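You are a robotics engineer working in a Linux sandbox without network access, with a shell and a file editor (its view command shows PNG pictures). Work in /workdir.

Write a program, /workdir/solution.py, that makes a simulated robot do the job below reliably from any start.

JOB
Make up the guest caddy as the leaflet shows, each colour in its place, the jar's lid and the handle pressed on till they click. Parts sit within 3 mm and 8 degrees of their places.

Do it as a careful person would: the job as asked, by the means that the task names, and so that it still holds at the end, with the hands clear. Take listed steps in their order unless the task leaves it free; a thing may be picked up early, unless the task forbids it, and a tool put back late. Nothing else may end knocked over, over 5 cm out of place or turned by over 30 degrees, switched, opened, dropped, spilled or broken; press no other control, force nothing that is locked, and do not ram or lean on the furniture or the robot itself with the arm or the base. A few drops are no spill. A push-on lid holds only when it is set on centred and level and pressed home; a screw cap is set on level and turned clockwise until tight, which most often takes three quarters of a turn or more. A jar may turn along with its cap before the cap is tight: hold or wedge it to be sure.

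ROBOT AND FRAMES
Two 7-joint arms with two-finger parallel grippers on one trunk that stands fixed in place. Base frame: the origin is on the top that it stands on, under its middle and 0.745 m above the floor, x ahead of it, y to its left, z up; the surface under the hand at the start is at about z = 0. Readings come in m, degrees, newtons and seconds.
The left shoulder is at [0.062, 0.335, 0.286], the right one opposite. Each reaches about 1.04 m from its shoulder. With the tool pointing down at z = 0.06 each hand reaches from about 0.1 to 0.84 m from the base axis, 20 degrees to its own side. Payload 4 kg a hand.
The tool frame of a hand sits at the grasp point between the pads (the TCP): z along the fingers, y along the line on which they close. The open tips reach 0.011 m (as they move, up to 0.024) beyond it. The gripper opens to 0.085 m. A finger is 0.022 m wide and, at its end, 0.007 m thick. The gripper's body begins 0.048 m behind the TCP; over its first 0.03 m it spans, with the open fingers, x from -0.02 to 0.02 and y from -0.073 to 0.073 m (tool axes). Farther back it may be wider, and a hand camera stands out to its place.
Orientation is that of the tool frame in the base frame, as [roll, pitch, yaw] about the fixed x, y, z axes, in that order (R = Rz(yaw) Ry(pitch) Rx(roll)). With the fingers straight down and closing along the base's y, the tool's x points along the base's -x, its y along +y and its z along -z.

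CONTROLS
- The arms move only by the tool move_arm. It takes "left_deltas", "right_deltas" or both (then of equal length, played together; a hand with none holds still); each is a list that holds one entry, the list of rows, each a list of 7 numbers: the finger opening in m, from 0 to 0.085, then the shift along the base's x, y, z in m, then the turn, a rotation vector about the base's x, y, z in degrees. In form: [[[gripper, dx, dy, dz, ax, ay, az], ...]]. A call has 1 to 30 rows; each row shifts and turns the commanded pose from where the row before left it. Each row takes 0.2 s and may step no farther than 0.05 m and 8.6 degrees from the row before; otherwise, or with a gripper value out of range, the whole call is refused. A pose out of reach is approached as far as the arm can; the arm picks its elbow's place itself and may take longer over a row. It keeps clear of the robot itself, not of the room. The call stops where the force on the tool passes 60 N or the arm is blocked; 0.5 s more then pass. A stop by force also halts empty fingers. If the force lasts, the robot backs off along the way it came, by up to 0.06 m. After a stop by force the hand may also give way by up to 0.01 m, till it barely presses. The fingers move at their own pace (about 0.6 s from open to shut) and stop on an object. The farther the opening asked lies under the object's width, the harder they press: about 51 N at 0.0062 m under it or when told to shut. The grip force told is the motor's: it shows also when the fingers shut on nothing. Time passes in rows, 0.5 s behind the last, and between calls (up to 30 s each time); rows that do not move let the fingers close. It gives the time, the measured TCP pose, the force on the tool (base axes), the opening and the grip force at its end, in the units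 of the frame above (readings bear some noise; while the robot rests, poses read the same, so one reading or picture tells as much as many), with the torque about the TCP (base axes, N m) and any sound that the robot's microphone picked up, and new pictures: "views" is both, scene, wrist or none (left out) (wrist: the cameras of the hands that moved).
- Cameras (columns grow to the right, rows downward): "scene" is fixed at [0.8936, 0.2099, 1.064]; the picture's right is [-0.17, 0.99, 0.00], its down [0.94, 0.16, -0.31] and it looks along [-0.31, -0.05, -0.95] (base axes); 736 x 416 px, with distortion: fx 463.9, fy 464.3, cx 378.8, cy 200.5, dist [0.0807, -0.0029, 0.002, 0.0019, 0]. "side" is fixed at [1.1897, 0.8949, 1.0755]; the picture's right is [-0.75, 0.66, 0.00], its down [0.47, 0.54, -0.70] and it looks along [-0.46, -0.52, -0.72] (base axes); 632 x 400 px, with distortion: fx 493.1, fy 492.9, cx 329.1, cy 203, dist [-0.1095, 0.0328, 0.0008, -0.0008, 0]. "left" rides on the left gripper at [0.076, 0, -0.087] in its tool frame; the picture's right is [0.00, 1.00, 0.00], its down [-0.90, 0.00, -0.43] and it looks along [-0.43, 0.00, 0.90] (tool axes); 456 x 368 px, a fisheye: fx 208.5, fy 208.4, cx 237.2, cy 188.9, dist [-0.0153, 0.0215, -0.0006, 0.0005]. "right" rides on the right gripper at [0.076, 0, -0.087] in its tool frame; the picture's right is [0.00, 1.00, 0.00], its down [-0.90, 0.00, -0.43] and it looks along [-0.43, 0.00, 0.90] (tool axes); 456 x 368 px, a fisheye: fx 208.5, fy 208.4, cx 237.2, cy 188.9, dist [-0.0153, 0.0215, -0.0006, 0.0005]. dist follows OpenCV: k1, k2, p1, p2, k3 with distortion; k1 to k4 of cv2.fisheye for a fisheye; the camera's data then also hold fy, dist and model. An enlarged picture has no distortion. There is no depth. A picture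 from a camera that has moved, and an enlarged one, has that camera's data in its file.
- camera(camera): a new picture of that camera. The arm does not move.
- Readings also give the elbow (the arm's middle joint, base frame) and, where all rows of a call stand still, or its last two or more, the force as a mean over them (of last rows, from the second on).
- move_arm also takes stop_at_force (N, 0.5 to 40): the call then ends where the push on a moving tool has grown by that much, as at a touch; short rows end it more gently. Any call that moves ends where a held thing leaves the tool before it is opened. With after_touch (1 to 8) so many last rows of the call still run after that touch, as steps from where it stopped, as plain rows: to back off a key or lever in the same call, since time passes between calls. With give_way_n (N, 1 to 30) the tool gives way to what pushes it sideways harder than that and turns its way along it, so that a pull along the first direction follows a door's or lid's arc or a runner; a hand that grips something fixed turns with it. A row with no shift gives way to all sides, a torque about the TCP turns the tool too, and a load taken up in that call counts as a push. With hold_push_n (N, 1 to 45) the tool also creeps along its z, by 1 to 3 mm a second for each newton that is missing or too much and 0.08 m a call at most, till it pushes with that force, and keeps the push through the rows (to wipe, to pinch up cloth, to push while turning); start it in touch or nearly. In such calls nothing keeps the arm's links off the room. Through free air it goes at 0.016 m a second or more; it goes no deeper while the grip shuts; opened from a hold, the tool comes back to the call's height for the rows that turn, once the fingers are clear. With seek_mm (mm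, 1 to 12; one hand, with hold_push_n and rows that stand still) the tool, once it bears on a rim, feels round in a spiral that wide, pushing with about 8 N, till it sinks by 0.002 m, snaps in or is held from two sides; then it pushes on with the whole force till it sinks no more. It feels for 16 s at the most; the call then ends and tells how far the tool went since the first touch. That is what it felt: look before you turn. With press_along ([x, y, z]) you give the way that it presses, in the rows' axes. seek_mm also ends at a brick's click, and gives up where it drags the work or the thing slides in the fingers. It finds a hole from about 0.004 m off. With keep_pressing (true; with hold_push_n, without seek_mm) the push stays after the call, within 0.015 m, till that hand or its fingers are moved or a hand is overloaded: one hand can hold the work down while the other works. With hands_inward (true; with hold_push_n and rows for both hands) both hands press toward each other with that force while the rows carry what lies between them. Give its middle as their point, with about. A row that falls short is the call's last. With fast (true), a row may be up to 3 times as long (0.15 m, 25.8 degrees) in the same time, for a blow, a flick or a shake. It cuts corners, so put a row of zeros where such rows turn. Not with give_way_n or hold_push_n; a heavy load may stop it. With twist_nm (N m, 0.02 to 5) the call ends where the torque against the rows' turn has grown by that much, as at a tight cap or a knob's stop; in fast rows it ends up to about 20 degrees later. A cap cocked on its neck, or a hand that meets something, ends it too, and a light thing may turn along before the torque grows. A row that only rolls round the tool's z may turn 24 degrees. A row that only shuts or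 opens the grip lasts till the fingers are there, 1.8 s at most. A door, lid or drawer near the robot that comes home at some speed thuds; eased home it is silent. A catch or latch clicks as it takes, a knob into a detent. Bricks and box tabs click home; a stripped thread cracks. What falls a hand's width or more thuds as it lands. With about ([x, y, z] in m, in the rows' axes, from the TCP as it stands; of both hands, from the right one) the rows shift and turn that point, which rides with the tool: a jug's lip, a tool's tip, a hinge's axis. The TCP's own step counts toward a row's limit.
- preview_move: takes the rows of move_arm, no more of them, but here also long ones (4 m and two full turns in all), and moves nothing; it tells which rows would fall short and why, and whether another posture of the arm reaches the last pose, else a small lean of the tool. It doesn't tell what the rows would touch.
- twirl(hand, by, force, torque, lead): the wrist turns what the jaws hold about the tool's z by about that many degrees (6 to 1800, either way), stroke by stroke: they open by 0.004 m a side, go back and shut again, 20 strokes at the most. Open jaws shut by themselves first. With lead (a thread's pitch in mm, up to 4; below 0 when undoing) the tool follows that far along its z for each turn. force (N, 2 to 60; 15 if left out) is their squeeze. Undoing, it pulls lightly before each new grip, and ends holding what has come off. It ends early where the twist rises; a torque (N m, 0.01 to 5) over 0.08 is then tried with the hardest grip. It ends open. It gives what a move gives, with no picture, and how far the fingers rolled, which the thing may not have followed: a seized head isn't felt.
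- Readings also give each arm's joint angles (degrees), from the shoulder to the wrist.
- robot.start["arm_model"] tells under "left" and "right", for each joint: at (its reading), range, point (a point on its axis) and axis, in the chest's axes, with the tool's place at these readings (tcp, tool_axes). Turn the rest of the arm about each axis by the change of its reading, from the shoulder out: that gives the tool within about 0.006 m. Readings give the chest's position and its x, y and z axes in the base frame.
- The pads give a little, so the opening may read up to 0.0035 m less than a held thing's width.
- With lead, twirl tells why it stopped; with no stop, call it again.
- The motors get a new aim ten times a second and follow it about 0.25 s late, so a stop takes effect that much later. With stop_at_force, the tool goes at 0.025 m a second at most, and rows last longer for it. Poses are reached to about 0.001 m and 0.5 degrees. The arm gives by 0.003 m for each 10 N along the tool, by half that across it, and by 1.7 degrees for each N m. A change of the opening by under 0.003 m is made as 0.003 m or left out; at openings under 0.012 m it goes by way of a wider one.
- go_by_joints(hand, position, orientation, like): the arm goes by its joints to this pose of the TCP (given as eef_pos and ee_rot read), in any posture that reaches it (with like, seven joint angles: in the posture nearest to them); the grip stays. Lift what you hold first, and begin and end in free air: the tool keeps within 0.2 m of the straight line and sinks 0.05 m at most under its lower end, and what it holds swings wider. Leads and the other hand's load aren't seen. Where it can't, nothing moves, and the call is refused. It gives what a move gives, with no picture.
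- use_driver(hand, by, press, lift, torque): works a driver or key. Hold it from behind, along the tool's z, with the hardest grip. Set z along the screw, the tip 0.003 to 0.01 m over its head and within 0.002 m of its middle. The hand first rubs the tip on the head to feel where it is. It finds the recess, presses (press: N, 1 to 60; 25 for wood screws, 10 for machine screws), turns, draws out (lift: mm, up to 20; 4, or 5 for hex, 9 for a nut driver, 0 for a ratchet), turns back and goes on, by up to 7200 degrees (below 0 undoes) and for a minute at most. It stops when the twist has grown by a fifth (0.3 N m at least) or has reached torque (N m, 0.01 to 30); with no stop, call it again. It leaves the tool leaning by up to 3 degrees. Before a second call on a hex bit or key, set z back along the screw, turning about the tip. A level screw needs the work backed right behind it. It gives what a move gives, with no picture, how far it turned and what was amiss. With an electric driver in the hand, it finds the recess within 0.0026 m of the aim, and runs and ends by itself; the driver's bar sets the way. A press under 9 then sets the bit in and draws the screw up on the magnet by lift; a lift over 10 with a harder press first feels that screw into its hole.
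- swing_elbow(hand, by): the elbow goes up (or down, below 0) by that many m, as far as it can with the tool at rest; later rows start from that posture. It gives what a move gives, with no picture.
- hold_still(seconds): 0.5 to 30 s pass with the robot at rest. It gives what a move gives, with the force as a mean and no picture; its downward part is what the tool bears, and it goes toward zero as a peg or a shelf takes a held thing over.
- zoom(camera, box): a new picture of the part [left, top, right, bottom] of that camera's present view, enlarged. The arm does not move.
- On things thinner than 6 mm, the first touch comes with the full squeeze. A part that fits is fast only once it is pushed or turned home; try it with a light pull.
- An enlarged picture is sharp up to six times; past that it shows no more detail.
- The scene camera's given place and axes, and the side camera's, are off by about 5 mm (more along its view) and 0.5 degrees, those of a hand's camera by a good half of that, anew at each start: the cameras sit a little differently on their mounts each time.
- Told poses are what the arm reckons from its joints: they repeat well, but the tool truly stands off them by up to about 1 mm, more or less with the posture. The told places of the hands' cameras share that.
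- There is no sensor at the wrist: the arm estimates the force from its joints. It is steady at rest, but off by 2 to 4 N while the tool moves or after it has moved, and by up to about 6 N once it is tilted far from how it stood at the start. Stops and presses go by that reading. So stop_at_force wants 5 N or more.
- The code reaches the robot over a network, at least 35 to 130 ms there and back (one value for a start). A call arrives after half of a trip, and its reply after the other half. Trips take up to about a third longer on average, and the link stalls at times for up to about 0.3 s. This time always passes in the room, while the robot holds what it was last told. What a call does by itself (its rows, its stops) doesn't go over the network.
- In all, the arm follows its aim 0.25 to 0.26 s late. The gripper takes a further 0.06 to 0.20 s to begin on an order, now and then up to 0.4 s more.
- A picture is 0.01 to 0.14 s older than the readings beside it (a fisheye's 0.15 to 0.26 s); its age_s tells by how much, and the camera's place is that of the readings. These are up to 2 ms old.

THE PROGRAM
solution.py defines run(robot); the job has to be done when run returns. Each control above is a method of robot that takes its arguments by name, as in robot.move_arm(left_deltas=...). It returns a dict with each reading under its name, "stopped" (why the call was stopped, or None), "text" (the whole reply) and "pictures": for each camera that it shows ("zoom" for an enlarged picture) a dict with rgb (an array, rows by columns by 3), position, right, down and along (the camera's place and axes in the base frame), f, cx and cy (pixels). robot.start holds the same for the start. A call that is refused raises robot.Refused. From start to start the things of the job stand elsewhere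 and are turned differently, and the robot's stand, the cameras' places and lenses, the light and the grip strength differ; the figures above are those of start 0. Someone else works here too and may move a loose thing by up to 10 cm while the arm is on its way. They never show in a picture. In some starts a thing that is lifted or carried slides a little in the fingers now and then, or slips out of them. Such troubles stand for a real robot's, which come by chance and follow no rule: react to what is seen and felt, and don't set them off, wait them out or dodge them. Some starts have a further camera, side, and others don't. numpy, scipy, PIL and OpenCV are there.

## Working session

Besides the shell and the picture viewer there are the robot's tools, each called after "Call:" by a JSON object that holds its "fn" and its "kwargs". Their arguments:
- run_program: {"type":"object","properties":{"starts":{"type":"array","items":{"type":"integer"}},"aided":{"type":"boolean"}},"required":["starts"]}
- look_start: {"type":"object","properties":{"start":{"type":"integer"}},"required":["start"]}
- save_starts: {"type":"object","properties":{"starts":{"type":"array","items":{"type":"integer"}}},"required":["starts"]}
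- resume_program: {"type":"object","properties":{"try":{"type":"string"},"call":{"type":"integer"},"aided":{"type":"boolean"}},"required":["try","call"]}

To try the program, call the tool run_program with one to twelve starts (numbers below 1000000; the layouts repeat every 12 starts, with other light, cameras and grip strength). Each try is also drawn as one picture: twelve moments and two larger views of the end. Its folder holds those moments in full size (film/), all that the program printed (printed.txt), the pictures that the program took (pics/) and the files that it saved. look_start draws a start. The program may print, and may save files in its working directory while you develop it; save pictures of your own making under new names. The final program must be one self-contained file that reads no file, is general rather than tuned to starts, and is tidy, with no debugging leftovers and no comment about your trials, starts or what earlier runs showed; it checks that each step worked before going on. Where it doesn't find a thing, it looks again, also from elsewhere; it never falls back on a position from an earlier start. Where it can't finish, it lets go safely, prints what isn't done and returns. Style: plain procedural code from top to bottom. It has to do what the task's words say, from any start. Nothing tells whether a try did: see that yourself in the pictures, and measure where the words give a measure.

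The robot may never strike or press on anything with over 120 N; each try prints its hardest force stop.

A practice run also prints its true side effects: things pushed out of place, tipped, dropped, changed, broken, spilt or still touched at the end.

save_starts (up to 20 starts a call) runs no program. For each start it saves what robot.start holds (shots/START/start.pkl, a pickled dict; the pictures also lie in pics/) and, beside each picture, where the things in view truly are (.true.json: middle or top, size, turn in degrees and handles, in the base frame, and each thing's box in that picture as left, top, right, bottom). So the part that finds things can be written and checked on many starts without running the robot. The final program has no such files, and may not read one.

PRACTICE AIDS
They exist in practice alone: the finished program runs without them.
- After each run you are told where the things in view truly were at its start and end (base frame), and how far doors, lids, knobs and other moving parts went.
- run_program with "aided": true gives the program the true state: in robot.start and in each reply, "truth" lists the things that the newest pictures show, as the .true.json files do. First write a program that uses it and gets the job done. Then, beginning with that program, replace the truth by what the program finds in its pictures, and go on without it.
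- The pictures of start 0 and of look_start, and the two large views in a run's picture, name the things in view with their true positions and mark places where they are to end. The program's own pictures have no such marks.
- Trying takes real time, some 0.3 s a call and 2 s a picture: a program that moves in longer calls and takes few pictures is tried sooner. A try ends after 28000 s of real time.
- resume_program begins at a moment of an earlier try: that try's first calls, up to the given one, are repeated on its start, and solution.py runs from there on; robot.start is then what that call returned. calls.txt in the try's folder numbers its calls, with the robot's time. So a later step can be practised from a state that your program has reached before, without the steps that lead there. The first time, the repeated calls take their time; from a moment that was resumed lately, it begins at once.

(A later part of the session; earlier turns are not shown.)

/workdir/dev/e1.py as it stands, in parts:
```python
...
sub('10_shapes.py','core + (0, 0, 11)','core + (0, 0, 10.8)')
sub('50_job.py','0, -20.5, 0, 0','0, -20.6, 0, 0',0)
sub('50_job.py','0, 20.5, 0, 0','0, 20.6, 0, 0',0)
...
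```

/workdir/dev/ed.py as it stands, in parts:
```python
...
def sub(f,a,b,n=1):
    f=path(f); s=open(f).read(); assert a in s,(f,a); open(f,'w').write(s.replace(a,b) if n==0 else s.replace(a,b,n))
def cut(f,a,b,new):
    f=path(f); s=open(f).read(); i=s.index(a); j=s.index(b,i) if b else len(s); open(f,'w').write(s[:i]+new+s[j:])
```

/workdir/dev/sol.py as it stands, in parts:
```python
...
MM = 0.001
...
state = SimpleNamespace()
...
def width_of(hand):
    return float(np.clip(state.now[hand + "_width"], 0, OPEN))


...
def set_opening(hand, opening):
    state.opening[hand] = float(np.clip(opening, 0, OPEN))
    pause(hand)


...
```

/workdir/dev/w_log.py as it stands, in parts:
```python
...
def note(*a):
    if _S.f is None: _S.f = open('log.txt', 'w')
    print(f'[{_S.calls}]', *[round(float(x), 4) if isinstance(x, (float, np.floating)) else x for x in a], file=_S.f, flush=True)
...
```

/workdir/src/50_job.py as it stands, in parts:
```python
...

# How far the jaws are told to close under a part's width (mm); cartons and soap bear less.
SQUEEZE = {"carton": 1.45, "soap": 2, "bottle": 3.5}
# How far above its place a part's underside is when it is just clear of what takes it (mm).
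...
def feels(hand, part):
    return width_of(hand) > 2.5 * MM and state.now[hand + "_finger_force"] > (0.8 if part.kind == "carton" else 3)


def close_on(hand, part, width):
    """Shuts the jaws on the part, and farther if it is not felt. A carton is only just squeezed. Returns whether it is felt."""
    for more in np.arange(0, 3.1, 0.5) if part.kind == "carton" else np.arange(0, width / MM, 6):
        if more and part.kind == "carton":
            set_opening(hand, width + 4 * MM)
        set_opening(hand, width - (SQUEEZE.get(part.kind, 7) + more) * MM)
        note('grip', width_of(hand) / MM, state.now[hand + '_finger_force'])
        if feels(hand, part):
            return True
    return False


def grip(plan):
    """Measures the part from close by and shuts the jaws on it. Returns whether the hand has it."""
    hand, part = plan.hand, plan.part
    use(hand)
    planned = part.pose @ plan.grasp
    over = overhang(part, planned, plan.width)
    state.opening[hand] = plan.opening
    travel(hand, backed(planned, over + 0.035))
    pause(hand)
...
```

```bash
cd /workdir; for s in 60 57 52 49; do echo == $s; grep " SQ " runs/039_start$s/log.txt | sed 's/np.float64//g' | cut -d' ' -f3- | cut -c1-170; done
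```

```text
== 60
orange carton left 0.3 [((55.1, 0.1), (55.1, 0.0)), ((55.1, 0.0), (55.1, 0.0)), ((55.1, 0.0), (55.1, 0.0))] 
orange carton left 0.5 [((54.8, 1.6), (54.8, 1.4)), ((54.8, 0.9), (54.8, 0.6)), ((54.8, 0.6), (54.8, 0.3))] 
orange carton left 0.7 [((54.8, 0.0), (54.8, 0.0)), ((54.8, 0.1), (54.8, 0.1)), ((54.8, 0.0), (54.8, 0.1))] 
orange carton left 0.9 [((54.8, 2.4), (54.8, 1.8)), ((54.8, 1.5), (54.8, 1.1)), ((54.8, 3.0), (54.8, 3.1))] 
orange carton left 1.0 [((54.8, 1.6), (54.8, 0.9)), ((54.8, 2.4), (54.8, 2.4)), ((54.8, 1.3), (54.8, 1.2))] 
orange carton left 1.1 [((54.8, 3.3), (54.8, 2.8)), ((54.8, 1.2), (54.8, 1.1)), ((54.8, 2.5), (54.8, 2.7))] 
orange carton left 1.2 [((54.8, 1.2), (54.8, 1.3)), ((54.8, 2.5), (54.8, 2.6)), ((54.8, 1.2), (54.8, 1.3))] 
orange carton left 1.3 [((54.8, 3.2), (54.8, 2.7)), ((54.8, 4.6), (54.8, 3.8)), ((54.8, 1.6), (54.8, 1.5))] 
orange carton left 1.4 [((54.8, 2.9), (54.8, 3.3)), ((54.8, 3.3), (54.8, 3.7)), ((54.8, 1.6), (54.8, 1.5))] 
orange carton left 1.5 [((54.8, 3.4), (54.8, 3.3)), ((54.8, 4.3), (54.8, 3.9)), ((54.5, 3.7), (54.5, 4.2))] 
orange carton left 1.6 [((54.5, 3.7), (54.5, 4.4)), ((54.5, 3.9), (54.5, 4.4)), ((54.5, 4.2), (54.5, 4.0))] 
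orange carton left 1.7 [((54.5, 4.2), (54.5, 4.1)), ((54.5, 4.8), (54.5, 4.5)), ((54.5, 4.2), (54.5, 4.6))] 
orange carton left 1.8 [((54.5, 4.2), (54.5, 3.7)), ((54.5, 4.0), (54.5, 4.1)), ((54.5, 4.4), (54.5, 3.9))] 
orange carton left 1.9 [((54.5, 4.3), (54.5, 3.8)), ((54.5, 4.0), (54.5, 4.0)), ((54.5, 3.8), (54.5, 4.1))] 
orange carton left 2.0 [((54.5, 4.0), (54.5, 4.7)), ((54.5, 4.1), (54.5, 4.4)), ((54.5, 4.2), (54.5, 4.4))] 
orange carton left 2.2 [((53.1, 1.2), (53.5, 2.7)), ((53.5, 1.0), (53.5, 1.0)), ((53.5, 2.6), (53.5, 2.7))] 
white carton left 0.3 [((55.1, 0.1), (55.1, 0.6)), ((55.1, 0.0), (55.1, 0.1)), ((55.1, 0.0), (55.1, 0.1))] 
white carton left 0.5 [((54.8, 2.1), (54.8, 1.2)), ((54.8, 1.5), (54.8, 1.1)), ((54.8, 0.2), (54.8, 0.2))] 
white carton left 0.7 [((54.8, 0.5), (54.8, 0.1)), ((54.8, 0.1), (54.8, 0.1)), ((54.8, 0.1), (54.8, 0.0))] 
white carton left 0.9 [((54.8, 1.6), (54.8, 2.1)), ((54.8, 1.0), (54.8, 0.9)), ((54.8, 2.9), (54.8, 2.6))] 
white carton left 1.0 [((54.8, 1.4), (54.8, 1.0)), ((54.8, 2.5), (54.8, 3.1)), ((54.8, 1.5), (54.8, 1.5))] 
white carton left 1.1 [((54.8, 3.2), (54.8, 2.7)), ((54.8, 1.2), (54.8, 1.6)), ((54.8, 2.8), (54.8, 2.4))] 
white carton left 1.2 [((54.8, 1.4), (54.8, 1.2)), ((54.8, 3.1), (54.8, 2.9)), ((54.8, 1.2), (54.8, 1.0))] 
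white carton left 1.3 [((54.8, 3.0), (54.8, 3.0)), ((54.8, 3.9), (54.8, 3.7)), ((54.8, 0.9), (54.8, 1.4))] 
white carton left 1.4 [((54.8, 2.8), (54.8, 3.4)), ((54.8, 4.4), (54.8, 3.9)), ((54.8, 4.2), (54.8, 3.7))] 
white carton left 1.5 [((54.8, 4.6), (54.8, 4.2)), ((54.8, 3.9), (54.8, 4.5)), ((54.8, 4.3), (54.8, 4.4))] 
white carton left 1.6 [((54.8, 4.5), (54.8, 4.2)), ((54.8, 4.3), (54.8, 3.8)), ((54.5, 4.4), (54.5, 4.3))] 
white carton left 1.7 [((54.5, 4.4), (54.5, 4.5)), ((54.5, 4.1), (54.5, 4.0)), ((54.5, 4.3), (54.5, 4.0))] 
white carton left 1.8 [((54.5, 4.2), (54.5, 4.7)), ((54.8, 4.6), (54.8, 4.1)), ((54.5, 3.8), (54.5, 4.1))] 
white carton left 1.9 [((54.5, 4.1), (54.5, 3.8)), ((54.5, 4.0), (54.5, 4.0)), ((54.5, 4.5), (54.5, 3.7))] 
white carton left 2.0 [((54.5, 4.2), (54.5, 4.1)), ((54.5, 4.3), (54.5, 3.9)), ((54.5, 4.5), (54.5, 4.3))] 
white carton left 2.2 [((54.5, 5.1), (54.5, 4.9)), ((54.8, 4.5), (54.8, 4.2)), ((54.8, 4.7), (54.8, 4.8))] 
orange carton left 0.3 [((55.1, 0.1), (55.1, 0.0)), ((55.1, 0.0), (55.1, 0.0)), ((55.1, 0.0), (55.1, 0.1))] 
orange carton left 0.5 [((54.5, 0.2), (54.5, 0.0)), ((54.5, 0.0), (54.5, 0.0)), ((54.5, 0.1), (54.5, 0.3))] 
orange carton left 0.7 [((54.5, 0.0), (54.5, 0.1)), ((54.5, 0.0), (54.5, 0.1)), ((54.5, 0.0), (54.5, 0.0))] 
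orange carton left 0.9 [((54.5, 0.1), (54.5, 0.1)), ((54.5, 0.0), (54.5, 0.1)), ((54.5, 0.0), (54.5, 0.1))] 
orange carton left 1.0 [((54.5, 0.0), (54.5, 0.1)), ((54.5, 0.0), (54.5, 0.1)), ((54.5, 0.1), (54.5, 0.0))] 
orange carton left 1.1 [((54.5, 0.1), (54.5, 0.1)), ((54.5, 0.1), (54.5, 0.1)), ((54.5, 0.0), (54.5, 0.0))] 
orange carton left 1.2 [((54.5, 0.2), (54.5, 0.1)), ((54.5, 0.0), (54.5, 0.2)), ((54.5, 0.1), (54.5, 0.0))] 
orange carton left 1.3 [((54.5, 0.0), (54.5, 0.0)), ((54.5, 0.0), (54.5, 0.1)), ((54.5, 0.0), (54.5, 0.0))] 
orange carton left 1.4 [((54.5, 0.1), (54.5, 0.0)), ((54.5, 0.0), (54.5, 0.0)), ((54.5, 0.2), (54.5, 0.0))] 
orange carton left 1.5 [((53.5, 1.1), (53.5, 0.7)), ((53.5, 0.4), (53.5, 0.9)), ((53.5, 0.2), (53.5, 0.1))] 
orange carton left 1.6 [((53.5, 0.0), (53.5, 0.1)), ((53.5, 0.0), (53.5, 0.1)), ((53.5, 0.1), (53.5, 0.0))] 
orange carton left 1.7 [((53.5, 0.1), (53.5, 0.1)), ((53.5, 0.1), (53.5, 0.1)), ((53.5, 0.2), (53.5, 0.1))] 
orange carton left 1.8 [((53.5, 0.0), (53.5, 0.1)), ((53.5, 0.0), (53.5, 0.0)), ((53.5, 0.0), (53.5, 0.1))] 
orange carton left 1.9 [((53.5, 0.0), (53.5, 0.0)), ((53.5, 0.1), (53.5, 0.2)), ((53.5, 0.2), (53.5, 0.0))] 
orange carton left 2.0 [((53.5, 1.9), (53.5, 2.2)), ((53.5, 0.8), (53.5, 0.8)), ((53.5, 0.4), (53.5, 0.7))] 
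orange carton left 2.2 [((53.5, 2.4), (53.5, 2.4)), ((53.5, 1.2), (53.5, 1.5)), ((53.5, 2.8), (53.5, 3.0))] 
white carton left 0.3 [((55.1, 0.1), (55.1, 0.4)), ((55.1, 0.0), (55.1, 0.0)), ((55.1, 0.0), (55.1, 0.1))] 
white carton left 0.5 [((54.8, 1.3), (54.8, 1.6)), ((54.8, 0.9), (54.8, 1.1)), ((54.8, 0.5), (54.8, 0.5))] 
white carton left 0.7 [((54.8, 0.1), (54.8, 0.4)), ((54.8, 0.0), (54.8, 0.1)), ((54.8, 0.0), (54.8, 0.1))] 
white carton left 0.9 [((54.8, 2.2), (54.8, 2.5)), ((54.8, 0.9), (54.8, 1.3)), ((54.8, 2.9), (54.8, 2.6))] 
white carton left 1.0 [((54.8, 1.0), (54.8, 0.8)), ((54.8, 3.3), (54.8, 3.0)), ((54.8, 1.4), (54.8, 0.6))] 
white carton left 1.1 [((54.8, 2.9), (54.8, 3.4)), ((54.8, 0.8), (54.8, 1.1)), ((54.8, 3.1), (54.8, 2.7))] 
white carton left 1.2 [((54.8, 1.3), (54.8, 1.5)), ((54.8, 2.9), (54.8, 2.6)), ((54.8, 1.7), (54.8, 0.8))] 
white carton left 1.3 [((54.8, 3.5), (54.8, 2.7)), ((54.5, 3.4), (54.8, 3.7)), ((54.8, 1.3), (54.8, 1.6))] 
white carton left 1.4 [((54.8, 2.6), (54.8, 3.7)), ((54.5, 4.2), (54.5, 3.6)), ((54.8, 1.4), (54.8, 2.0))] 
white carton left 1.5 [((54.8, 3.2), (54.8, 3.1)), ((54.5, 3.5), (54.8, 3.4)), ((54.5, 3.8), (54.5, 3.9))] 
white carton left 1.6 [((54.5, 4.3), (54.5, 4.2)), ((54.5, 3.5), (54.5, 4.6)), ((54.5, 3.8), (54.5, 4.2))] 
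white carton left 1.7 [((54.5, 4.2), (54.5, 4.0)), ((54.5, 4.5), (54.5, 4.5)), ((54.5, 4.4), (54.5, 4.2))] 
white carton left 1.8 [((54.5, 3.9), (54.5, 4.8)), ((54.5, 4.3), (54.5, 4.5)), ((54.5, 4.4), (54.5, 4.0))] 
white carton left 1.9 [((54.5, 4.2), (54.5, 4.3)), ((54.5, 3.6), (54.5, 4.8)), ((54.5, 3.6), (54.5, 4.0))] 
white carton left 2.0 [((54.5, 4.4), (54.5, 4.3)), ((54.5, 4.2), (54.5, 4.1)), ((54.5, 3.8), (54.5, 4.6))] 
white carton left 2.2 [((54.5, 6.1), (54.5, 5.8)), ((54.5, 4.4), (54.5, 5.0)), ((54.5, 4.0), (54.5, 4.9))] 
== 57
orange carton left 0.3 [((55.1, 0.0), (55.1, 0.0)), ((55.1, 0.1), (55.1, 0.2)), ((55.1, 0.1), (55.1, 0.1))] 
orange carton left 0.5 [((54.7, 1.5), (54.7, 0.8)), ((54.7, 1.2), (54.7, 0.5)), ((54.7, 0.1), (54.7, 0.6))] 
orange carton left 0.7 [((54.7, 0.2), (54.7, 0.4)), ((54.7, 0.0), (54.7, 0.1)), ((54.7, 0.0), (54.7, 0.1))] 
orange carton left 0.9 [((54.7, 2.3), (54.7, 1.5)), ((54.7, 1.1), (54.7, 1.2)), ((54.7, 0.7), (54.7, 0.5))] 
orange carton left 1.0 [((54.7, 2.0), (54.7, 2.3)), ((54.7, 1.4), (54.7, 0.8)), ((54.3, 2.7), (54.3, 2.9))] 
orange carton left 1.1 [((54.7, 1.5), (54.7, 1.3)), ((54.3, 3.0), (54.3, 3.2)), ((54.7, 1.5), (54.7, 1.3))] 
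orange carton left 1.2 [((54.3, 3.8), (54.3, 3.3)), ((54.7, 1.2), (54.7, 1.6)), ((54.3, 3.0), (54.3, 2.4))] 
orange carton left 1.3 [((54.7, 1.6), (54.7, 1.2)), ((54.3, 3.0), (54.3, 3.2)), ((54.7, 1.3), (54.7, 1.6))] 
orange carton left 1.4 [((54.3, 3.6), (54.3, 3.5)), ((54.3, 3.6), (54.3, 4.1)), ((54.7, 1.8), (54.7, 1.4))] 
orange carton left 1.5 [((54.3, 3.4), (54.3, 3.2)), ((54.3, 4.4), (54.3, 4.5)), ((54.3, 4.6), (54.3, 4.3))] 
orange carton left 1.6 [((54.3, 4.4), (54.3, 4.6)), ((54.3, 4.5), (54.3, 5.0)), ((54.3, 4.2), (54.3, 4.7))] 
orange carton left 1.7 [((54.3, 5.1), (54.3, 4.3)), ((54.3, 5.0), (54.3, 4.9)), ((54.3, 4.7), (54.3, 4.5))] 
orange carton left 1.8 [((54.3, 4.8), (54.3, 4.7)), ((54.3, 4.5), (54.3, 4.3)), ((54.3, 4.8), (54.3, 4.7))] 
orange carton left 1.9 [((54.3, 4.7), (54.3, 4.7)), ((54.3, 5.0), (54.3, 4.4)), ((54.3, 4.6), (54.3, 4.7))] 
orange carton left 2.0 [((54.3, 4.7), (54.3, 5.3)), ((54.3, 4.4), (54.3, 4.6)), ((54.3, 4.5), (54.3, 4.3))] 
orange carton left 2.2 [((54.3, 4.1), (54.3, 4.0)), ((54.3, 4.8), (54.3, 4.6)), ((54.3, 4.4), (54.3, 4.3))] 
white carton left 0.3 [((55.1, 0.2), (55.1, 0.0)), ((55.1, 0.1), (55.1, 0.1)), ((55.1, 0.1), (55.1, 0.1))] 
white carton left 0.5 [((55.1, 0.0), (55.1, 0.0)), ((55.1, 0.1), (55.1, 0.0)), ((55.1, 0.1), (55.1, 0.0))] 
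white carton left 0.7 [((54.7, 2.1), (54.7, 1.4)), ((54.7, 1.0), (54.7, 1.0)), ((54.7, 0.3), (54.7, 0.4))] 
white carton left 0.9 [((54.7, 2.2), (54.7, 2.6)), ((54.7, 1.1), (54.7, 0.9)), ((54.7, 0.4), (54.7, 1.0))] 
white carton left 1.0 [((54.7, 2.5), (54.7, 2.2)), ((54.7, 1.2), (54.7, 0.8)), ((54.3, 3.3), (54.3, 2.7))] 
white carton left 1.1 [((54.7, 1.5), (54.7, 1.2)), ((54.3, 3.4), (54.3, 2.8)), ((54.7, 1.2), (54.7, 1.3))] 
white carton left 1.2 [((54.3, 3.2), (54.3, 3.2)), ((54.7, 1.3), (54.7, 1.6)), ((54.3, 3.2), (54.3, 3.0))] 
white carton left 1.3 [((54.7, 1.4), (54.7, 1.4)), ((54.3, 2.8), (54.3, 3.2)), ((54.7, 1.3), (54.7, 2.1))] 
white carton left 1.4 [((54.3, 2.9), (54.3, 3.2)), ((54.3, 4.3), (54.3, 3.9)), ((54.7, 1.4), (54.7, 1.8))] 
white carton left 1.5 [((54.3, 3.1), (54.3, 3.0)), ((54.3, 3.5), (54.3, 3.5)), ((54.3, 4.6), (54.3, 4.3))] 
white carton left 1.6 [((54.3, 4.7), (54.3, 4.2)), ((54.3, 5.2), (54.3, 5.0)), ((54.3, 4.4), (54.3, 4.9))] 
white carton left 1.7 [((54.3, 4.2), (54.3, 4.0)), ((54.3, 4.3), (54.3, 5.1)), ((54.3, 4.5), (54.3, 4.7))] 
white carton left 1.8 [((54.3, 4.2), (54.3, 4.6)), ((54.3, 3.9), (54.3, 4.7)), ((54.3, 4.6), (54.3, 4.3))] 
white carton left 1.9 [((54.3, 4.3), (54.3, 4.7)), ((54.3, 4.5), (54.3, 4.4)), ((54.3, 4.5), (54.3, 4.4))] 
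white carton left 2.0 [((54.3, 4.7), (54.3, 4.7)), ((54.3, 4.6), (54.3, 4.8)), ((54.3, 4.6), (54.3, 4.4))] 
white carton left 2.2 [((54.3, 4.7), (54.3, 4.7)), ((54.3, 4.4), (54.3, 4.4)), ((54.3, 4.6), (54.3, 4.2))] 
orange carton left 0.3 [((55.1, 0.0), (55.1, 0.1)), ((55.1, 0.0), (55.1, 0.1)), ((55.1, 0.0), (55.1, 0.1))] 
orange carton left 0.5 [((55.1, 0.1), (55.1, 0.1)), ((55.1, 0.0), (55.1, 0.0)), ((55.1, 0.0), (55.1, 0.1))] 
orange carton left 0.7 [((54.7, 1.4), (54.7, 1.6)), ((54.7, 0.4), (54.7, 1.6)), ((54.7, 0.8), (54.7, 1.1))] 
orange carton left 0.9 [((54.7, 2.8), (54.7, 2.3)), ((54.7, 1.3), (54.7, 0.5)), ((54.7, 0.9), (54.7, 1.0))] 
orange carton left 1.0 [((54.7, 2.1), (54.7, 3.1)), ((54.7, 1.3), (54.7, 1.4)), ((54.3, 3.2), (54.3, 3.4))] 
orange carton left 1.1 [((54.7, 2.2), (54.7, 1.8)), ((54.3, 2.8), (54.3, 2.7)), ((54.7, 1.3), (54.7, 1.1))] 
orange carton left 1.2 [((54.3, 3.1), (54.3, 2.6)), ((54.7, 1.9), (54.7, 1.5)), ((54.3, 3.4), (54.3, 3.5))] 
orange carton left 1.3 [((54.7, 1.7), (54.7, 1.9)), ((54.3, 3.2), (54.3, 3.0)), ((54.7, 1.5), (54.7, 1.1))] 
orange carton left 1.4 [((54.3, 2.5), (54.3, 3.3)), ((54.3, 3.3), (54.3, 4.3)), ((54.7, 1.7), (54.7, 2.0))] 
orange carton left 1.5 [((54.3, 3.4), (54.3, 3.5)), ((54.3, 3.9), (54.3, 4.1)), ((54.3, 4.0), (54.3, 4.4))] 
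orange carton left 1.6 [((54.3, 4.9), (54.3, 4.2)), ((54.3, 4.6), (54.3, 4.5)), ((54.3, 4.8), (54.3, 4.5))] 
orange carton left 1.7 [((54.3, 4.4), (54.3, 4.5)), ((54.3, 4.4), (54.3, 4.6)), ((54.3, 4.4), (54.3, 4.2))] 
orange carton left 1.8 [((54.3, 4.8), (54.3, 4.7)), ((54.3, 4.9), (54.3, 4.9)), ((54.3, 4.7), (54.3, 4.5))] 
orange carton left 1.9 [((54.3, 4.5), (54.3, 4.8)), ((54.3, 4.9), (54.3, 5.0)), ((54.3, 4.9), (54.3, 4.3))] 
orange carton left 2.0 [((54.3, 5.0), (54.3, 4.8)), ((54.3, 4.4), (54.3, 4.5)), ((54.3, 5.0), (54.3, 4.4))] 
orange carton left 2.2 [((54.3, 4.4), (54.3, 4.8)), ((54.3, 4.2), (54.3, 4.6)), ((54.3, 4.2), (54.3, 4.3))] 
white carton left 0.3 [((55.1, 0.4), (55.1, 0.1)), ((55.1, 0.1), (55.1, 0.0)), ((55.1, 0.0), (55.1, 0.2))] 
white carton left 0.5 [((55.1, 0.1), (55.1, 0.0)), ((55.1, 0.1), (55.1, 0.1)), ((55.1, 0.0), (55.1, 0.0))] 
white carton left 0.7 [((54.7, 2.0), (54.7, 1.9)), ((54.7, 1.4), (54.7, 1.3)), ((54.7, 0.7), (54.7, 0.2))] 
white carton left 0.9 [((54.7, 2.6), (54.7, 2.0)), ((54.7, 0.7), (54.7, 0.8)), ((54.7, 1.1), (54.7, 0.7))] 
white carton left 1.0 [((54.7, 2.2), (54.7, 2.2)), ((54.7, 1.4), (54.7, 0.9)), ((54.7, 2.7), (54.7, 2.7))] 
white carton left 1.1 [((54.7, 1.1), (54.7, 1.5)), ((54.3, 2.5), (54.3, 2.9)), ((54.7, 2.0), (54.7, 1.3))] 
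white carton left 1.2 [((54.3, 3.2), (54.3, 2.6)), ((54.7, 1.2), (54.7, 1.1)), ((54.3, 2.5), (54.3, 3.0))] 
white carton left 1.3 [((54.7, 1.2), (54.7, 1.7)), ((54.3, 2.8), (54.3, 3.5)), ((54.7, 1.6), (54.7, 1.1))] 
white carton left 1.4 [((54.3, 2.7), (54.3, 3.0)), ((54.3, 3.6), (54.3, 3.6)), ((54.7, 1.4), (54.7, 1.6))] 
white carton left 1.5 [((54.3, 3.5), (54.3, 3.0)), ((54.3, 3.9), (54.3, 4.1)), ((54.3, 3.8), (54.3, 3.7))] 
white carton left 1.6 [((54.3, 4.8), (54.3, 4.5)), ((54.3, 4.6), (54.3, 4.4)), ((54.3, 4.7), (54.3, 4.8))] 
white carton left 1.7 [((54.3, 4.6), (54.3, 4.6)), ((54.3, 4.8), (54.3, 4.9)), ((54.3, 4.9), (54.3, 4.2))] 
white carton left 1.8 [((54.3, 4.4), (54.3, 4.3)), ((54.3, 4.8), (54.3, 4.3)), ((54.3, 4.4), (54.3, 5.1))] 
white carton left 1.9 [((54.3, 4.9), (54.3, 4.8)), ((54.3, 4.8), (54.3, 4.6)), ((54.3, 4.6), (54.3, 4.6))] 
white carton left 2.0 [((54.3, 3.6), (54.3, 5.2)), ((54.3, 4.2), (54.3, 4.5)), ((54.3, 4.8), (54.3, 4.0))] 
white carton left 2.2 [((54.3, 4.4), (54.3, 4.8)), ((54.3, 5.1), (54.3, 4.4)), ((54.3, 4.5), (54.3, 4.4))] 
== 52
orange carton left 0.3 [((55.1, 0.2), (55.1, 0.1)), ((55.1, 0.2), (55.1, 0.1)), ((55.1, 0.0), (55.1, 0.0))] 
orange carton left 0.5 [((54.7, 0.7), (54.7, 1.7)), ((54.7, 0.3), (54.7, 0.4)), ((54.7, 0.1), (54.7, 0.1))] 
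orange carton left 0.7 [((54.7, 0.2), (54.7, 0.0)), ((54.7, 0.0), (54.7, 0.1)), ((54.7, 0.1), (54.7, 0.1))] 
orange carton left 0.9 [((54.7, 1.8), (54.7, 1.9)), ((54.7, 0.9), (54.7, 1.3)), ((54.7, 1.6), (54.7, 2.6))] 
orange carton left 1.0 [((54.7, 1.5), (54.7, 1.2)), ((54.7, 2.4), (54.7, 2.9)), ((54.7, 1.1), (54.7, 1.2))] 
orange carton left 1.1 [((54.7, 2.6), (54.7, 2.9)), ((54.7, 1.6), (54.7, 1.7)), ((54.7, 2.5), (54.7, 2.7))] 
orange carton left 1.2 [((54.7, 1.2), (54.7, 0.9)), ((54.7, 2.6), (54.7, 2.6)), ((54.7, 1.0), (54.7, 1.7))] 
orange carton left 1.3 [((54.7, 3.0), (54.7, 3.4)), ((54.3, 3.1), (54.3, 3.4)), ((54.7, 1.5), (54.7, 1.4))] 
orange carton left 1.4 [((54.3, 2.6), (54.3, 3.0)), ((54.3, 3.8), (54.3, 4.5)), ((54.7, 1.6), (54.7, 1.8))] 
orange carton left 1.5 [((54.3, 2.5), (54.3, 2.8)), ((54.3, 3.0), (54.3, 3.9)), ((54.3, 3.8), (54.3, 3.9))] 
orange carton left 1.6 [((54.3, 3.6), (54.3, 4.2)), ((54.3, 4.2), (54.3, 4.0)), ((54.3, 3.6), (54.3, 4.3))] 
orange carton left 1.7 [((54.3, 4.1), (54.3, 4.4)), ((54.3, 4.0), (54.3, 4.7)), ((54.3, 4.1), (54.3, 4.1))] 
orange carton left 1.8 [((54.3, 3.4), (54.3, 3.6)), ((54.3, 4.6), (54.3, 4.2)), ((54.3, 4.3), (54.3, 3.5))] 
orange carton left 1.9 [((54.3, 4.5), (54.3, 4.1)), ((54.3, 4.2), (54.3, 4.2)), ((54.3, 4.3), (54.3, 4.3))] 
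orange carton left 2.0 [((54.3, 4.0), (54.3, 3.8)), ((54.3, 3.7), (54.3, 4.2)), ((54.3, 3.8), (54.3, 3.8))] 
orange carton left 2.2 [((52.4, 0.0), (52.4, 0.0))] CRACK
white carton left 0.3 [((55.1, 0.0), (55.1, 0.2)), ((55.1, 0.1), (55.1, 0.1)), ((55.1, 0.0), (55.1, 0.0))] 
white carton left 0.5 [((54.7, 1.9), (54.7, 2.0)), ((54.7, 0.9), (54.7, 1.1)), ((54.7, 0.3), (54.7, 0.5))] 
white carton left 0.7 [((54.7, 0.1), (54.7, 0.0)), ((54.7, 0.1), (54.7, 0.1)), ((54.7, 0.0), (54.7, 0.1))] 
white carton left 0.9 [((54.7, 2.5), (54.7, 2.1)), ((54.7, 1.1), (54.7, 1.1)), ((54.7, 2.9), (54.7, 2.4))] 
white carton left 1.0 [((54.7, 1.3), (54.7, 1.2)), ((54.3, 2.7), (54.3, 2.6)), ((54.7, 1.0), (54.7, 0.9))] 
white carton left 1.1 [((54.3, 2.5), (54.3, 3.3)), ((54.7, 0.8), (54.7, 1.1)), ((54.3, 3.0), (54.3, 2.7))] 
white carton left 1.2 [((54.7, 1.2), (54.7, 1.6)), ((54.3, 2.9), (54.3, 2.7)), ((54.7, 1.3), (54.7, 1.4))] 
white carton left 1.3 [((54.3, 3.2), (54.3, 2.5)), ((54.7, 1.4), (54.7, 1.8)), ((54.3, 3.0), (54.3, 2.7))] 
white carton left 1.4 [((54.3, 4.0), (54.3, 3.2)), ((54.7, 1.1), (54.7, 1.6)), ((54.3, 2.9), (54.3, 3.4))] 
white carton left 1.5 [((54.3, 3.5), (54.3, 3.8)), ((54.3, 4.0), (54.3, 4.1)), ((54.3, 4.1), (54.3, 4.0))] 
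white carton left 1.6 [((54.3, 4.0), (54.3, 3.6)), ((54.3, 4.0), (54.3, 3.7)), ((54.3, 4.2), (54.3, 3.9))] 
white carton left 1.7 [((54.3, 4.1), (54.3, 4.0)), ((54.3, 4.3), (54.3, 4.0)), ((54.3, 4.0), (54.3, 3.9))] 
white carton left 1.8 [((54.3, 4.0), (54.3, 3.7)), ((54.3, 4.1), (54.3, 4.2)), ((54.3, 4.5), (54.3, 4.1))] 
white carton left 1.9 [((54.3, 4.1), (54.3, 4.6)), ((54.3, 3.9), (54.3, 3.9)), ((54.3, 3.9), (54.3, 3.8))] 
white carton left 2.0 [((54.3, 3.7), (54.3, 3.8)), ((49.8, 24.5), (54.0, 0.1))] CRACK
orange carton left 0.3 [((55.1, 0.1), (55.1, 0.0)), ((55.1, 0.1), (55.1, 0.0)), ((55.1, 0.1), (55.1, 0.1))] 
orange carton left 0.5 [((55.1, 0.1), (55.1, 0.1)), ((55.1, 0.0), (55.1, 0.0)), ((55.1, 0.0), (55.1, 0.2))] 
orange carton left 0.7 [((54.0, 0.1), (54.0, 0.0)), ((54.0, 0.0), (54.0, 0.1)), ((54.0, 0.0), (54.0, 0.2))] 
orange carton left 0.9 [((54.0, 0.1), (54.0, 0.0)), ((54.0, 0.0), (54.0, 0.0)), ((54.0, 0.1), (54.0, 0.1))] 
orange carton left 1.0 [((54.0, 0.0), (54.0, 0.1)), ((54.0, 0.0), (54.0, 0.2)), ((54.0, 0.1), (54.0, 0.0))] 
orange carton left 1.1 [((54.0, 0.1), (54.0, 0.1)), ((54.0, 0.0), (54.0, 0.0)), ((54.0, 0.1), (54.0, 0.1))] 
orange carton left 1.2 [((54.0, 0.1), (54.0, 0.0)), ((54.0, 0.1), (54.0, 0.1)), ((54.0, 0.1), (54.0, 0.0))] 
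orange carton left 1.3 [((54.0, 0.1), (54.0, 0.0)), ((54.0, 0.0), (54.0, 0.0)), ((54.0, 0.0), (54.0, 0.0))] 
orange carton left 1.4 [((54.0, 0.1), (54.0, 0.0)), ((54.0, 0.0), (54.0, 0.1)), ((54.0, 0.0), (54.0, 0.1))] 
orange carton left 1.5 [((54.0, 0.0), (54.0, 0.0)), ((54.0, 0.0), (54.0, 0.0)), ((54.0, 0.0), (54.0, 0.0))] 
orange carton left 1.6 [((54.0, 0.0), (54.0, 0.0)), ((54.0, 0.0), (54.0, 0.0)), ((54.0, 0.1), (54.0, 0.0))] 
orange carton left 1.7 [((53.2, 0.0), (53.2, 0.1)), ((53.2, 0.0), (53.2, 0.0)), ((53.2, 0.1), (53.2, 0.1))] 
orange carton left 1.8 [((53.2, 0.0), (53.2, 0.1)), ((53.2, 0.0), (53.2, 0.0)), ((52.8, 0.0), (52.8, 0.1))] 
orange carton left 1.9 [((52.8, 0.0), (52.8, 0.0)), ((52.8, 0.0), (52.8, 0.1)), ((52.8, 0.0), (52.8, 0.1))] 
orange carton left 2.0 [((52.8, 0.0), (52.8, 0.1)), ((52.8, 0.0), (52.8, 0.1)), ((52.8, 0.1), (52.8, 0.0))] 
orange carton left 2.2 [((52.8, 0.1), (52.8, 0.1)), ((52.8, 0.1), (52.8, 0.1)), ((52.8, 0.1), (52.8, 0.0))] 
white carton left 0.3 [((54.7, 0.1), (54.7, 0.0)), ((54.7, 0.1), (54.7, 0.1)), ((54.7, 0.2), (54.7, 0.1))] 
white carton left 0.5 [((54.7, 0.0), (54.7, 0.0)), ((54.7, 0.0), (54.7, 0.1)), ((54.7, 0.1), (54.7, 0.0))] 
white carton left 0.7 [((54.7, 0.0), (54.7, 0.1)), ((54.7, 0.1), (54.7, 0.1)), ((54.7, 0.1), (54.7, 0.0))] 
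white carton left 0.9 [((54.0, 0.1), (54.0, 0.0)), ((54.0, 0.0), (54.0, 0.0)), ((54.0, 0.0), (54.0, 0.1))] 
white carton left 1.0 [((54.0, 0.0), (54.0, 0.0)), ((54.0, 0.0), (54.0, 0.0)), ((54.0, 0.1), (54.0, 0.0))] 
white carton left 1.1 [((54.0, 0.1), (54.0, 0.1)), ((54.0, 0.1), (54.0, 0.0)), ((54.0, 0.1), (54.0, 0.1))] 
white carton left 1.2 [((53.6, 0.1), (53.6, 0.1)), ((53.6, 0.1), (53.6, 0.1)), ((53.6, 0.0), (53.6, 0.1))] 
white carton left 1.3 [((53.6, 0.0), (53.6, 0.2)), ((53.6, 0.1), (53.6, 0.0)), ((53.6, 0.0), (53.6, 0.1))] 
white carton left 1.4 [((53.6, 0.0), (53.6, 0.1)), ((53.6, 0.1), (53.6, 0.1)), ((53.6, 0.0), (53.6, 0.2))] 
white carton left 1.5 [((53.6, 0.1), (53.6, 0.1)), ((53.6, 0.1), (53.6, 0.1)), ((53.6, 0.0), (53.6, 0.0))] 
white carton left 1.6 [((53.6, 0.0), (53.6, 0.1)), ((53.6, 0.2), (53.6, 0.1)), ((53.6, 0.1), (53.6, 0.0))] 
white carton left 1.7 [((53.6, 0.0), (53.6, 0.1)), ((53.6, 0.0), (53.6, 0.0)), ((53.6, 0.0), (53.6, 0.1))] 
white carton left 1.8 [((53.6, 0.0), (53.6, 0.0)), ((53.6, 0.0), (53.6, 0.1)), ((53.6, 0.1), (53.6, 0.1))] 
white carton left 1.9 [((53.6, 0.0), (53.6, 0.0)), ((53.6, 0.0), (53.6, 0.1)), ((53.6, 0.2), (53.6, 0.1))] 
white carton left 2.0 [((53.6, 0.0), (53.6, 0.0)), ((53.6, 0.0), (53.6, 0.0)), ((53.6, 0.0), (53.6, 0.0))] 
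white carton left 2.2 [((52.4, 0.1), (52.4, 0.2)), ((52.4, 0.0), (52.4, 0.0)), ((52.4, 0.1), (52.4, 0.0))] 
== 49
orange carton left 0.3 [((55.1, 0.1), (55.1, 0.1)), ((55.1, 0.0), (55.1, 0.0)), ((55.1, 0.0), (55.1, 0.1))] 
orange carton left 0.5 [((54.8, 1.4), (54.8, 1.3)), ((54.8, 0.9), (54.8, 0.6)), ((54.8, 0.2), (54.8, 0.2))] 
orange carton left 0.7 [((54.8, 0.0), (54.8, 0.0)), ((54.8, 0.0), (54.8, 0.1)), ((54.8, 0.1), (54.8, 0.1))] 
orange carton left 0.9 [((54.8, 1.7), (54.8, 2.3)), ((54.8, 0.9), (54.8, 0.7)), ((54.8, 2.6), (54.8, 2.4))] 
orange carton left 1.0 [((54.8, 1.5), (54.8, 0.8)), ((54.8, 2.6), (54.8, 2.6)), ((54.8, 1.1), (54.8, 0.8))] 
orange carton left 1.1 [((54.8, 2.8), (54.8, 2.9)), ((54.8, 1.3), (54.8, 0.6)), ((54.8, 3.1), (54.8, 3.1))] 
orange carton left 1.2 [((54.8, 1.7), (54.8, 0.8)), ((54.8, 2.8), (54.8, 3.0)), ((54.8, 1.0), (54.8, 1.4))] 
orange carton left 1.3 [((54.8, 3.0), (54.8, 3.1)), ((54.3, 3.2), (54.3, 3.3)), ((54.8, 1.2), (54.8, 1.5))] 
orange carton left 1.4 [((54.8, 2.8), (54.8, 2.6)), ((54.3, 3.6), (54.3, 3.5)), ((54.8, 1.6), (54.8, 1.8))] 
orange carton left 1.5 [((54.8, 3.4), (54.8, 2.9)), ((54.3, 3.5), (54.3, 3.0)), ((54.3, 3.8), (54.3, 4.3))] 
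orange carton left 1.6 [((54.3, 3.8), (54.3, 3.9)), ((54.3, 3.9), (54.3, 4.6)), ((54.3, 4.6), (54.3, 4.2))] 
orange carton left 1.7 [((54.3, 3.7), (54.3, 4.0)), ((54.3, 4.0), (54.3, 3.9)), ((54.3, 4.4), (54.3, 5.1))] 
orange carton left 1.8 [((54.3, 4.1), (54.3, 4.1)), ((54.3, 4.1), (54.3, 4.0)), ((54.3, 3.8), (54.3, 4.1))] 
orange carton left 1.9 [((54.3, 4.1), (54.3, 4.4)), ((54.3, 4.4), (54.3, 3.6)), ((54.3, 3.8), (54.3, 3.7))] 
orange carton left 2.0 [((54.3, 3.8), (54.3, 4.0)), ((54.3, 3.9), (54.3, 4.4)), ((54.3, 4.3), (54.3, 4.1))] 
orange carton left 2.2 [((54.3, 3.5), (54.3, 3.7)), ((54.3, 4.1), (54.3, 4.2)), ((54.3, 3.8), (54.3, 3.9))] 
white carton left 0.3 [((55.1, 0.1), (55.1, 0.3)), ((55.1, 0.1), (55.1, 0.0)), ((55.1, 0.1), (55.1, 0.1))] 
white carton left 0.5 [((54.8, 1.6), (54.8, 2.1)), ((54.8, 0.8), (54.8, 1.3)), ((54.8, 0.0), (54.8, 0.1))] 
white carton left 0.7 [((54.8, 0.0), (54.8, 0.2)), ((54.8, 0.0), (54.8, 0.0)), ((54.8, 0.0), (54.8, 0.0))] 
white carton left 0.9 [((54.8, 2.1), (54.8, 2.6)), ((54.8, 1.5), (54.8, 1.6)), ((54.8, 2.9), (54.8, 2.2))] 
white carton left 1.0 [((54.8, 1.0), (54.8, 0.8)), ((54.8, 2.4), (54.8, 2.6)), ((54.8, 1.2), (54.8, 1.5))] 
white carton left 1.1 [((54.8, 2.9), (54.8, 3.2)), ((54.8, 1.7), (54.8, 1.0)), ((54.8, 2.9), (54.8, 3.0))] 
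white carton left 1.2 [((54.8, 1.4), (54.8, 2.0)), ((54.8, 3.5), (54.8, 2.9)), ((54.8, 1.3), (54.8, 0.2))] 
white carton left 1.3 [((54.8, 2.9), (54.8, 3.0)), ((54.3, 3.7), (54.3, 3.2)), ((54.8, 2.1), (54.8, 1.0))] 
white carton left 1.4 [((54.8, 3.3), (54.8, 3.4)), ((54.3, 4.0), (54.3, 3.5)), ((54.8, 1.7), (54.8, 1.5))] 
white carton left 1.5 [((54.8, 2.8), (54.8, 2.2)), ((54.3, 3.6), (54.3, 3.7)), ((54.3, 4.4), (54.3, 3.7))] 
white carton left 1.6 [((54.3, 4.3), (54.3, 3.8)), ((54.3, 4.1), (54.3, 3.7)), ((54.3, 4.1), (54.3, 4.7))] 
white carton left 1.7 [((54.3, 3.4), (54.3, 4.6)), ((54.3, 3.9), (54.3, 4.7)), ((54.3, 4.2), (54.3, 4.4))] 
white carton left 1.8 [((54.3, 4.2), (54.3, 4.3)), ((54.3, 3.9), (54.3, 4.7)), ((54.3, 4.0), (54.3, 3.5))] 
white carton left 1.9 [((54.3, 4.0), (54.3, 4.2)), ((54.3, 3.9), (54.3, 4.7)), ((54.3, 4.2), (54.3, 4.2))] 
white carton left 2.0 [((54.3, 4.5), (54.3, 3.6)), ((54.3, 4.0), (54.3, 4.2)), ((54.3, 4.3), (54.3, 3.9))] 
white carton left 2.2 [((54.3, 4.1), (54.3, 4.5)), ((54.3, 4.0), (54.3, 4.0)), ((54.3, 4.5), (54.3, 4.3))] 
orange carton left 0.3 [((55.1, 0.0), (55.1, 0.1)), ((55.1, 0.1), (55.1, 0.0)), ((55.1, 0.1), (55.1, 0.0))] 
orange carton left 0.5 [((54.8, 1.5), (54.8, 2.7)), ((54.8, 0.5), (54.8, 1.1)), ((54.8, 0.4), (54.8, 0.1))] 
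orange carton left 0.7 [((54.8, 0.5), (54.8, 0.1)), ((54.8, 0.1), (54.8, 0.1)), ((54.8, 0.1), (54.8, 0.1))] 
orange carton left 0.9 [((54.8, 2.4), (54.8, 2.0)), ((54.8, 1.3), (54.8, 1.1)), ((54.8, 2.7), (54.8, 2.8))] 
orange carton left 1.0 [((54.8, 1.1), (54.8, 1.1)), ((54.8, 2.8), (54.8, 2.8)), ((54.8, 1.1), (54.8, 1.1))] 
orange carton left 1.1 [((54.8, 2.8), (54.8, 3.4)), ((54.8, 1.9), (54.8, 1.2)), ((54.8, 3.4), (54.8, 3.1))] 
orange carton left 1.2 [((54.8, 1.4), (54.8, 1.3)), ((54.8, 2.8), (54.8, 2.8)), ((54.8, 1.4), (54.8, 1.1))] 
orange carton left 1.3 [((54.8, 3.1), (54.8, 3.3)), ((54.3, 3.7), (54.3, 4.1)), ((54.8, 1.3), (54.8, 1.5))] 
orange carton left 1.4 [((54.8, 3.1), (54.8, 3.1)), ((54.3, 3.4), (54.3, 3.1)), ((54.8, 1.9), (54.8, 1.1))] 
orange carton left 1.5 [((54.8, 2.7), (54.8, 2.9)), ((54.3, 3.6), (54.3, 3.9)), ((54.3, 3.9), (54.3, 3.4))] 
orange carton left 1.6 [((54.3, 3.9), (54.3, 4.2)), ((54.3, 3.8), (54.3, 3.8)), ((54.3, 4.2), (54.3, 4.7))] 
orange carton left 1.7 [((54.3, 4.0), (54.3, 3.9)), ((54.3, 4.1), (54.3, 4.6)), ((54.3, 3.9), (54.3, 4.2))] 
orange carton left 1.8 [((54.3, 4.3), (54.3, 4.5)), ((54.3, 4.3), (54.3, 3.9)), ((54.3, 4.3), (54.3, 4.1))] 
orange carton left 1.9 [((54.3, 4.1), (54.3, 3.6)), ((54.3, 4.6), (54.3, 4.2)), ((54.3, 4.2), (54.3, 4.1))] 
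orange carton left 2.0 [((54.3, 4.2), (54.3, 4.1)), ((54.3, 4.2), (54.3, 3.8)), ((54.3, 3.8), (54.3, 3.4))] 
orange carton left 2.2 [((54.3, 4.2), (54.3, 4.2)), ((54.3, 3.1), (54.3, 4.2)), ((54.8, 3.3), (54.8, 3.8))] 
white carton left 0.3 [((55.1, 0.0), (55.1, 0.0)), ((55.1, 0.0), (55.1, 0.0)), ((55.1, 0.0), (55.1, 0.0))] 
white carton left 0.5 [((54.8, 1.7), (54.8, 1.7)), ((54.8, 1.0), (54.8, 1.2)), ((55.1, 0.5), (55.1, 0.7))] 
white carton left 0.7 [((55.1, 0.1), (55.1, 0.0)), ((54.8, 0.1), (54.8, 0.2)), ((54.8, 1.7), (54.8, 2.1))] 
white carton left 0.9 [((54.8, 1.4), (54.8, 1.2)), ((54.8, 2.6), (54.8, 2.8)), ((54.8, 1.1), (54.8, 1.2))] 
white carton left 1.0 [((54.8, 2.6), (54.8, 2.9)), ((54.8, 1.4), (54.8, 0.9)), ((54.8, 2.9), (54.8, 2.5))] 
white carton left 1.1 [((54.8, 1.5), (54.8, 1.6)), ((54.8, 2.6), (54.8, 3.0)), ((54.8, 1.1), (54.8, 1.0))] 
white carton left 1.2 [((54.8, 2.5), (54.8, 3.2)), ((54.8, 1.3), (54.8, 1.1)), ((54.8, 2.8), (54.8, 2.4))] 
white carton left 1.3 [((54.3, 3.1), (54.3, 4.0)), ((54.8, 1.5), (54.8, 1.2)), ((54.8, 3.4), (54.8, 2.7))] 
white carton left 1.4 [((54.3, 3.4), (54.3, 3.7)), ((54.8, 1.9), (54.8, 1.1)), ((54.8, 3.0), (54.8, 3.2))] 
white carton left 1.5 [((54.3, 3.6), (54.3, 3.5)), ((54.3, 4.1), (54.3, 3.2)), ((54.3, 4.0), (54.3, 4.1))] 
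white carton left 1.6 [((54.3, 3.9), (54.3, 3.9)), ((54.3, 4.1), (54.3, 4.3)), ((54.3, 4.0), (54.3, 4.4))] 
white carton left 1.7 [((54.3, 4.1), (54.3, 3.6)), ((54.3, 4.1), (54.3, 3.8)), ((54.3, 3.8), (54.3, 4.1))] 
white carton left 1.8 [((54.3, 4.0), (54.3, 4.3)), ((54.3, 3.7), (54.3, 4.1)), ((54.3, 4.2), (54.3, 4.2))] 
white carton left 1.9 [((54.3, 3.7), (54.3, 3.8)), ((54.3, 4.1), (54.3, 4.0)), ((54.3, 4.7), (54.3, 3.6))] 
white carton left 2.0 [((54.3, 4.2), (54.3, 3.8)), ((54.3, 4.0), (54.3, 4.5)), ((54.3, 4.0), (54.3, 4.0))] 
white carton left 2.2 [((54.3, 3.7), (54.3, 4.3)), ((54.3, 4.1), (54.3, 4.3)), ((54.3, 4.0), (54.3, 3.7))] 
```

```bash
cd /workdir; grep -n "SQUEEZE\|close_on" src/*.py | cut -c1-170; cat dev/ed.py; cd dev; python3 - <<'EOF'
from ed import *
cut('50_job.py', 'def close_on(', 'def grip(plan)', '''def close_on(hand, part, width):
    """Shuts the jaws on the part, and farther if it is not felt. Returns whether it is felt.

    A carton would give under the jaws' full drive. They close on it a little farther each time, till it is just held.
    """
    frail = part.kind == "carton"
    for under in np.arange(0.7, 4, 0.15) if frail else SQUEEZE.get(part.kind, 7) + np.arange(0, width / MM, 6):
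        if frail:
            set_opening(hand, width + 4 * MM)
        set_opening(hand, width - under * MM)
        note('grip', width_of(hand) / MM, state.now[hand + '_finger_force'], under)
        if feels(hand, part) and state.now[hand + "_finger_force"] > 2.3:
            return True
    return False


''')
sub('50_job.py', '''# How far the jaws are told to close under a part's width (mm); cartons and soap bear less.
SQUEEZE = {"carton": 1.45, "soap": 2, "bottle": 3.5}''', '''# How far the jaws are told to close under the width of the parts that bear no hard grip (mm).
SQUEEZE = {"soap": 2, "bottle": 3.5}''')
EOF
cd ..; sed -n 18,42p src/50_job.py
```

```text
src/50_job.py:6:SQUEEZE = {"carton": 1.45, "soap": 2, "bottle": 3.5}
src/50_job.py:25:def close_on(hand, part, width):
src/50_job.py:30:        set_opening(hand, width - (SQUEEZE.get(part.kind, 7) + more) * MM)
src/50_job.py:61:    felt = miss[2] > -2.5 * MM and close_on(hand, part, plan.width)
import os
def path(f):
    f=f if "." in f else f+".py"
    return _path(f)
def _path(f): return '/workdir/'+f if os.path.exists('/workdir/'+f) else '/workdir/src/'+f
def sub(f,a,b,n=1):
    f=path(f); s=open(f).read(); assert a in s,(f,a); open(f,'w').write(s.replace(a,b) if n==0 else s.replace(a,b,n))
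def cut(f,a,b,new):
    f=path(f); s=open(f).read(); i=s.index(a); j=s.index(b,i) if b else len(s); open(f,'w').write(s[:i]+new+s[j:])
    return tip_of(opening) - carry(inverse(tool) @ part.pose, frame_points(SHAPES[part.kind]))[:, 2].min()


def feels(hand, part):
    return width_of(hand) > 2.5 * MM and state.now[hand + "_finger_force"] > (0.8 if part.kind == "carton" else 3)


def close_on(hand, part, width):
    """Shuts the jaws on the part, and farther if it is not felt. Returns whether it is felt.

    A carton would give under the jaws' full drive. They close on it a little farther each time, till it is just held.
    """
    frail = part.kind == "carton"
    for under in np.arange(0.7, 4, 0.15) if frail else SQUEEZE.get(part.kind, 7) + np.arange(0, width / MM, 6):
        if frail:
            set_opening(hand, width + 4 * MM)
        set_opening(hand, width - under * MM)
        note('grip', width_of(hand) / MM, state.now[hand + '_finger_force'], under)
        if feels(hand, part) and state.now[hand + "_finger_force"] > 2.3:
            return True
    return False


def grip(plan):
    """Measures the part from close by and shuts the jaws on it. Returns whether the hand has it."""
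```

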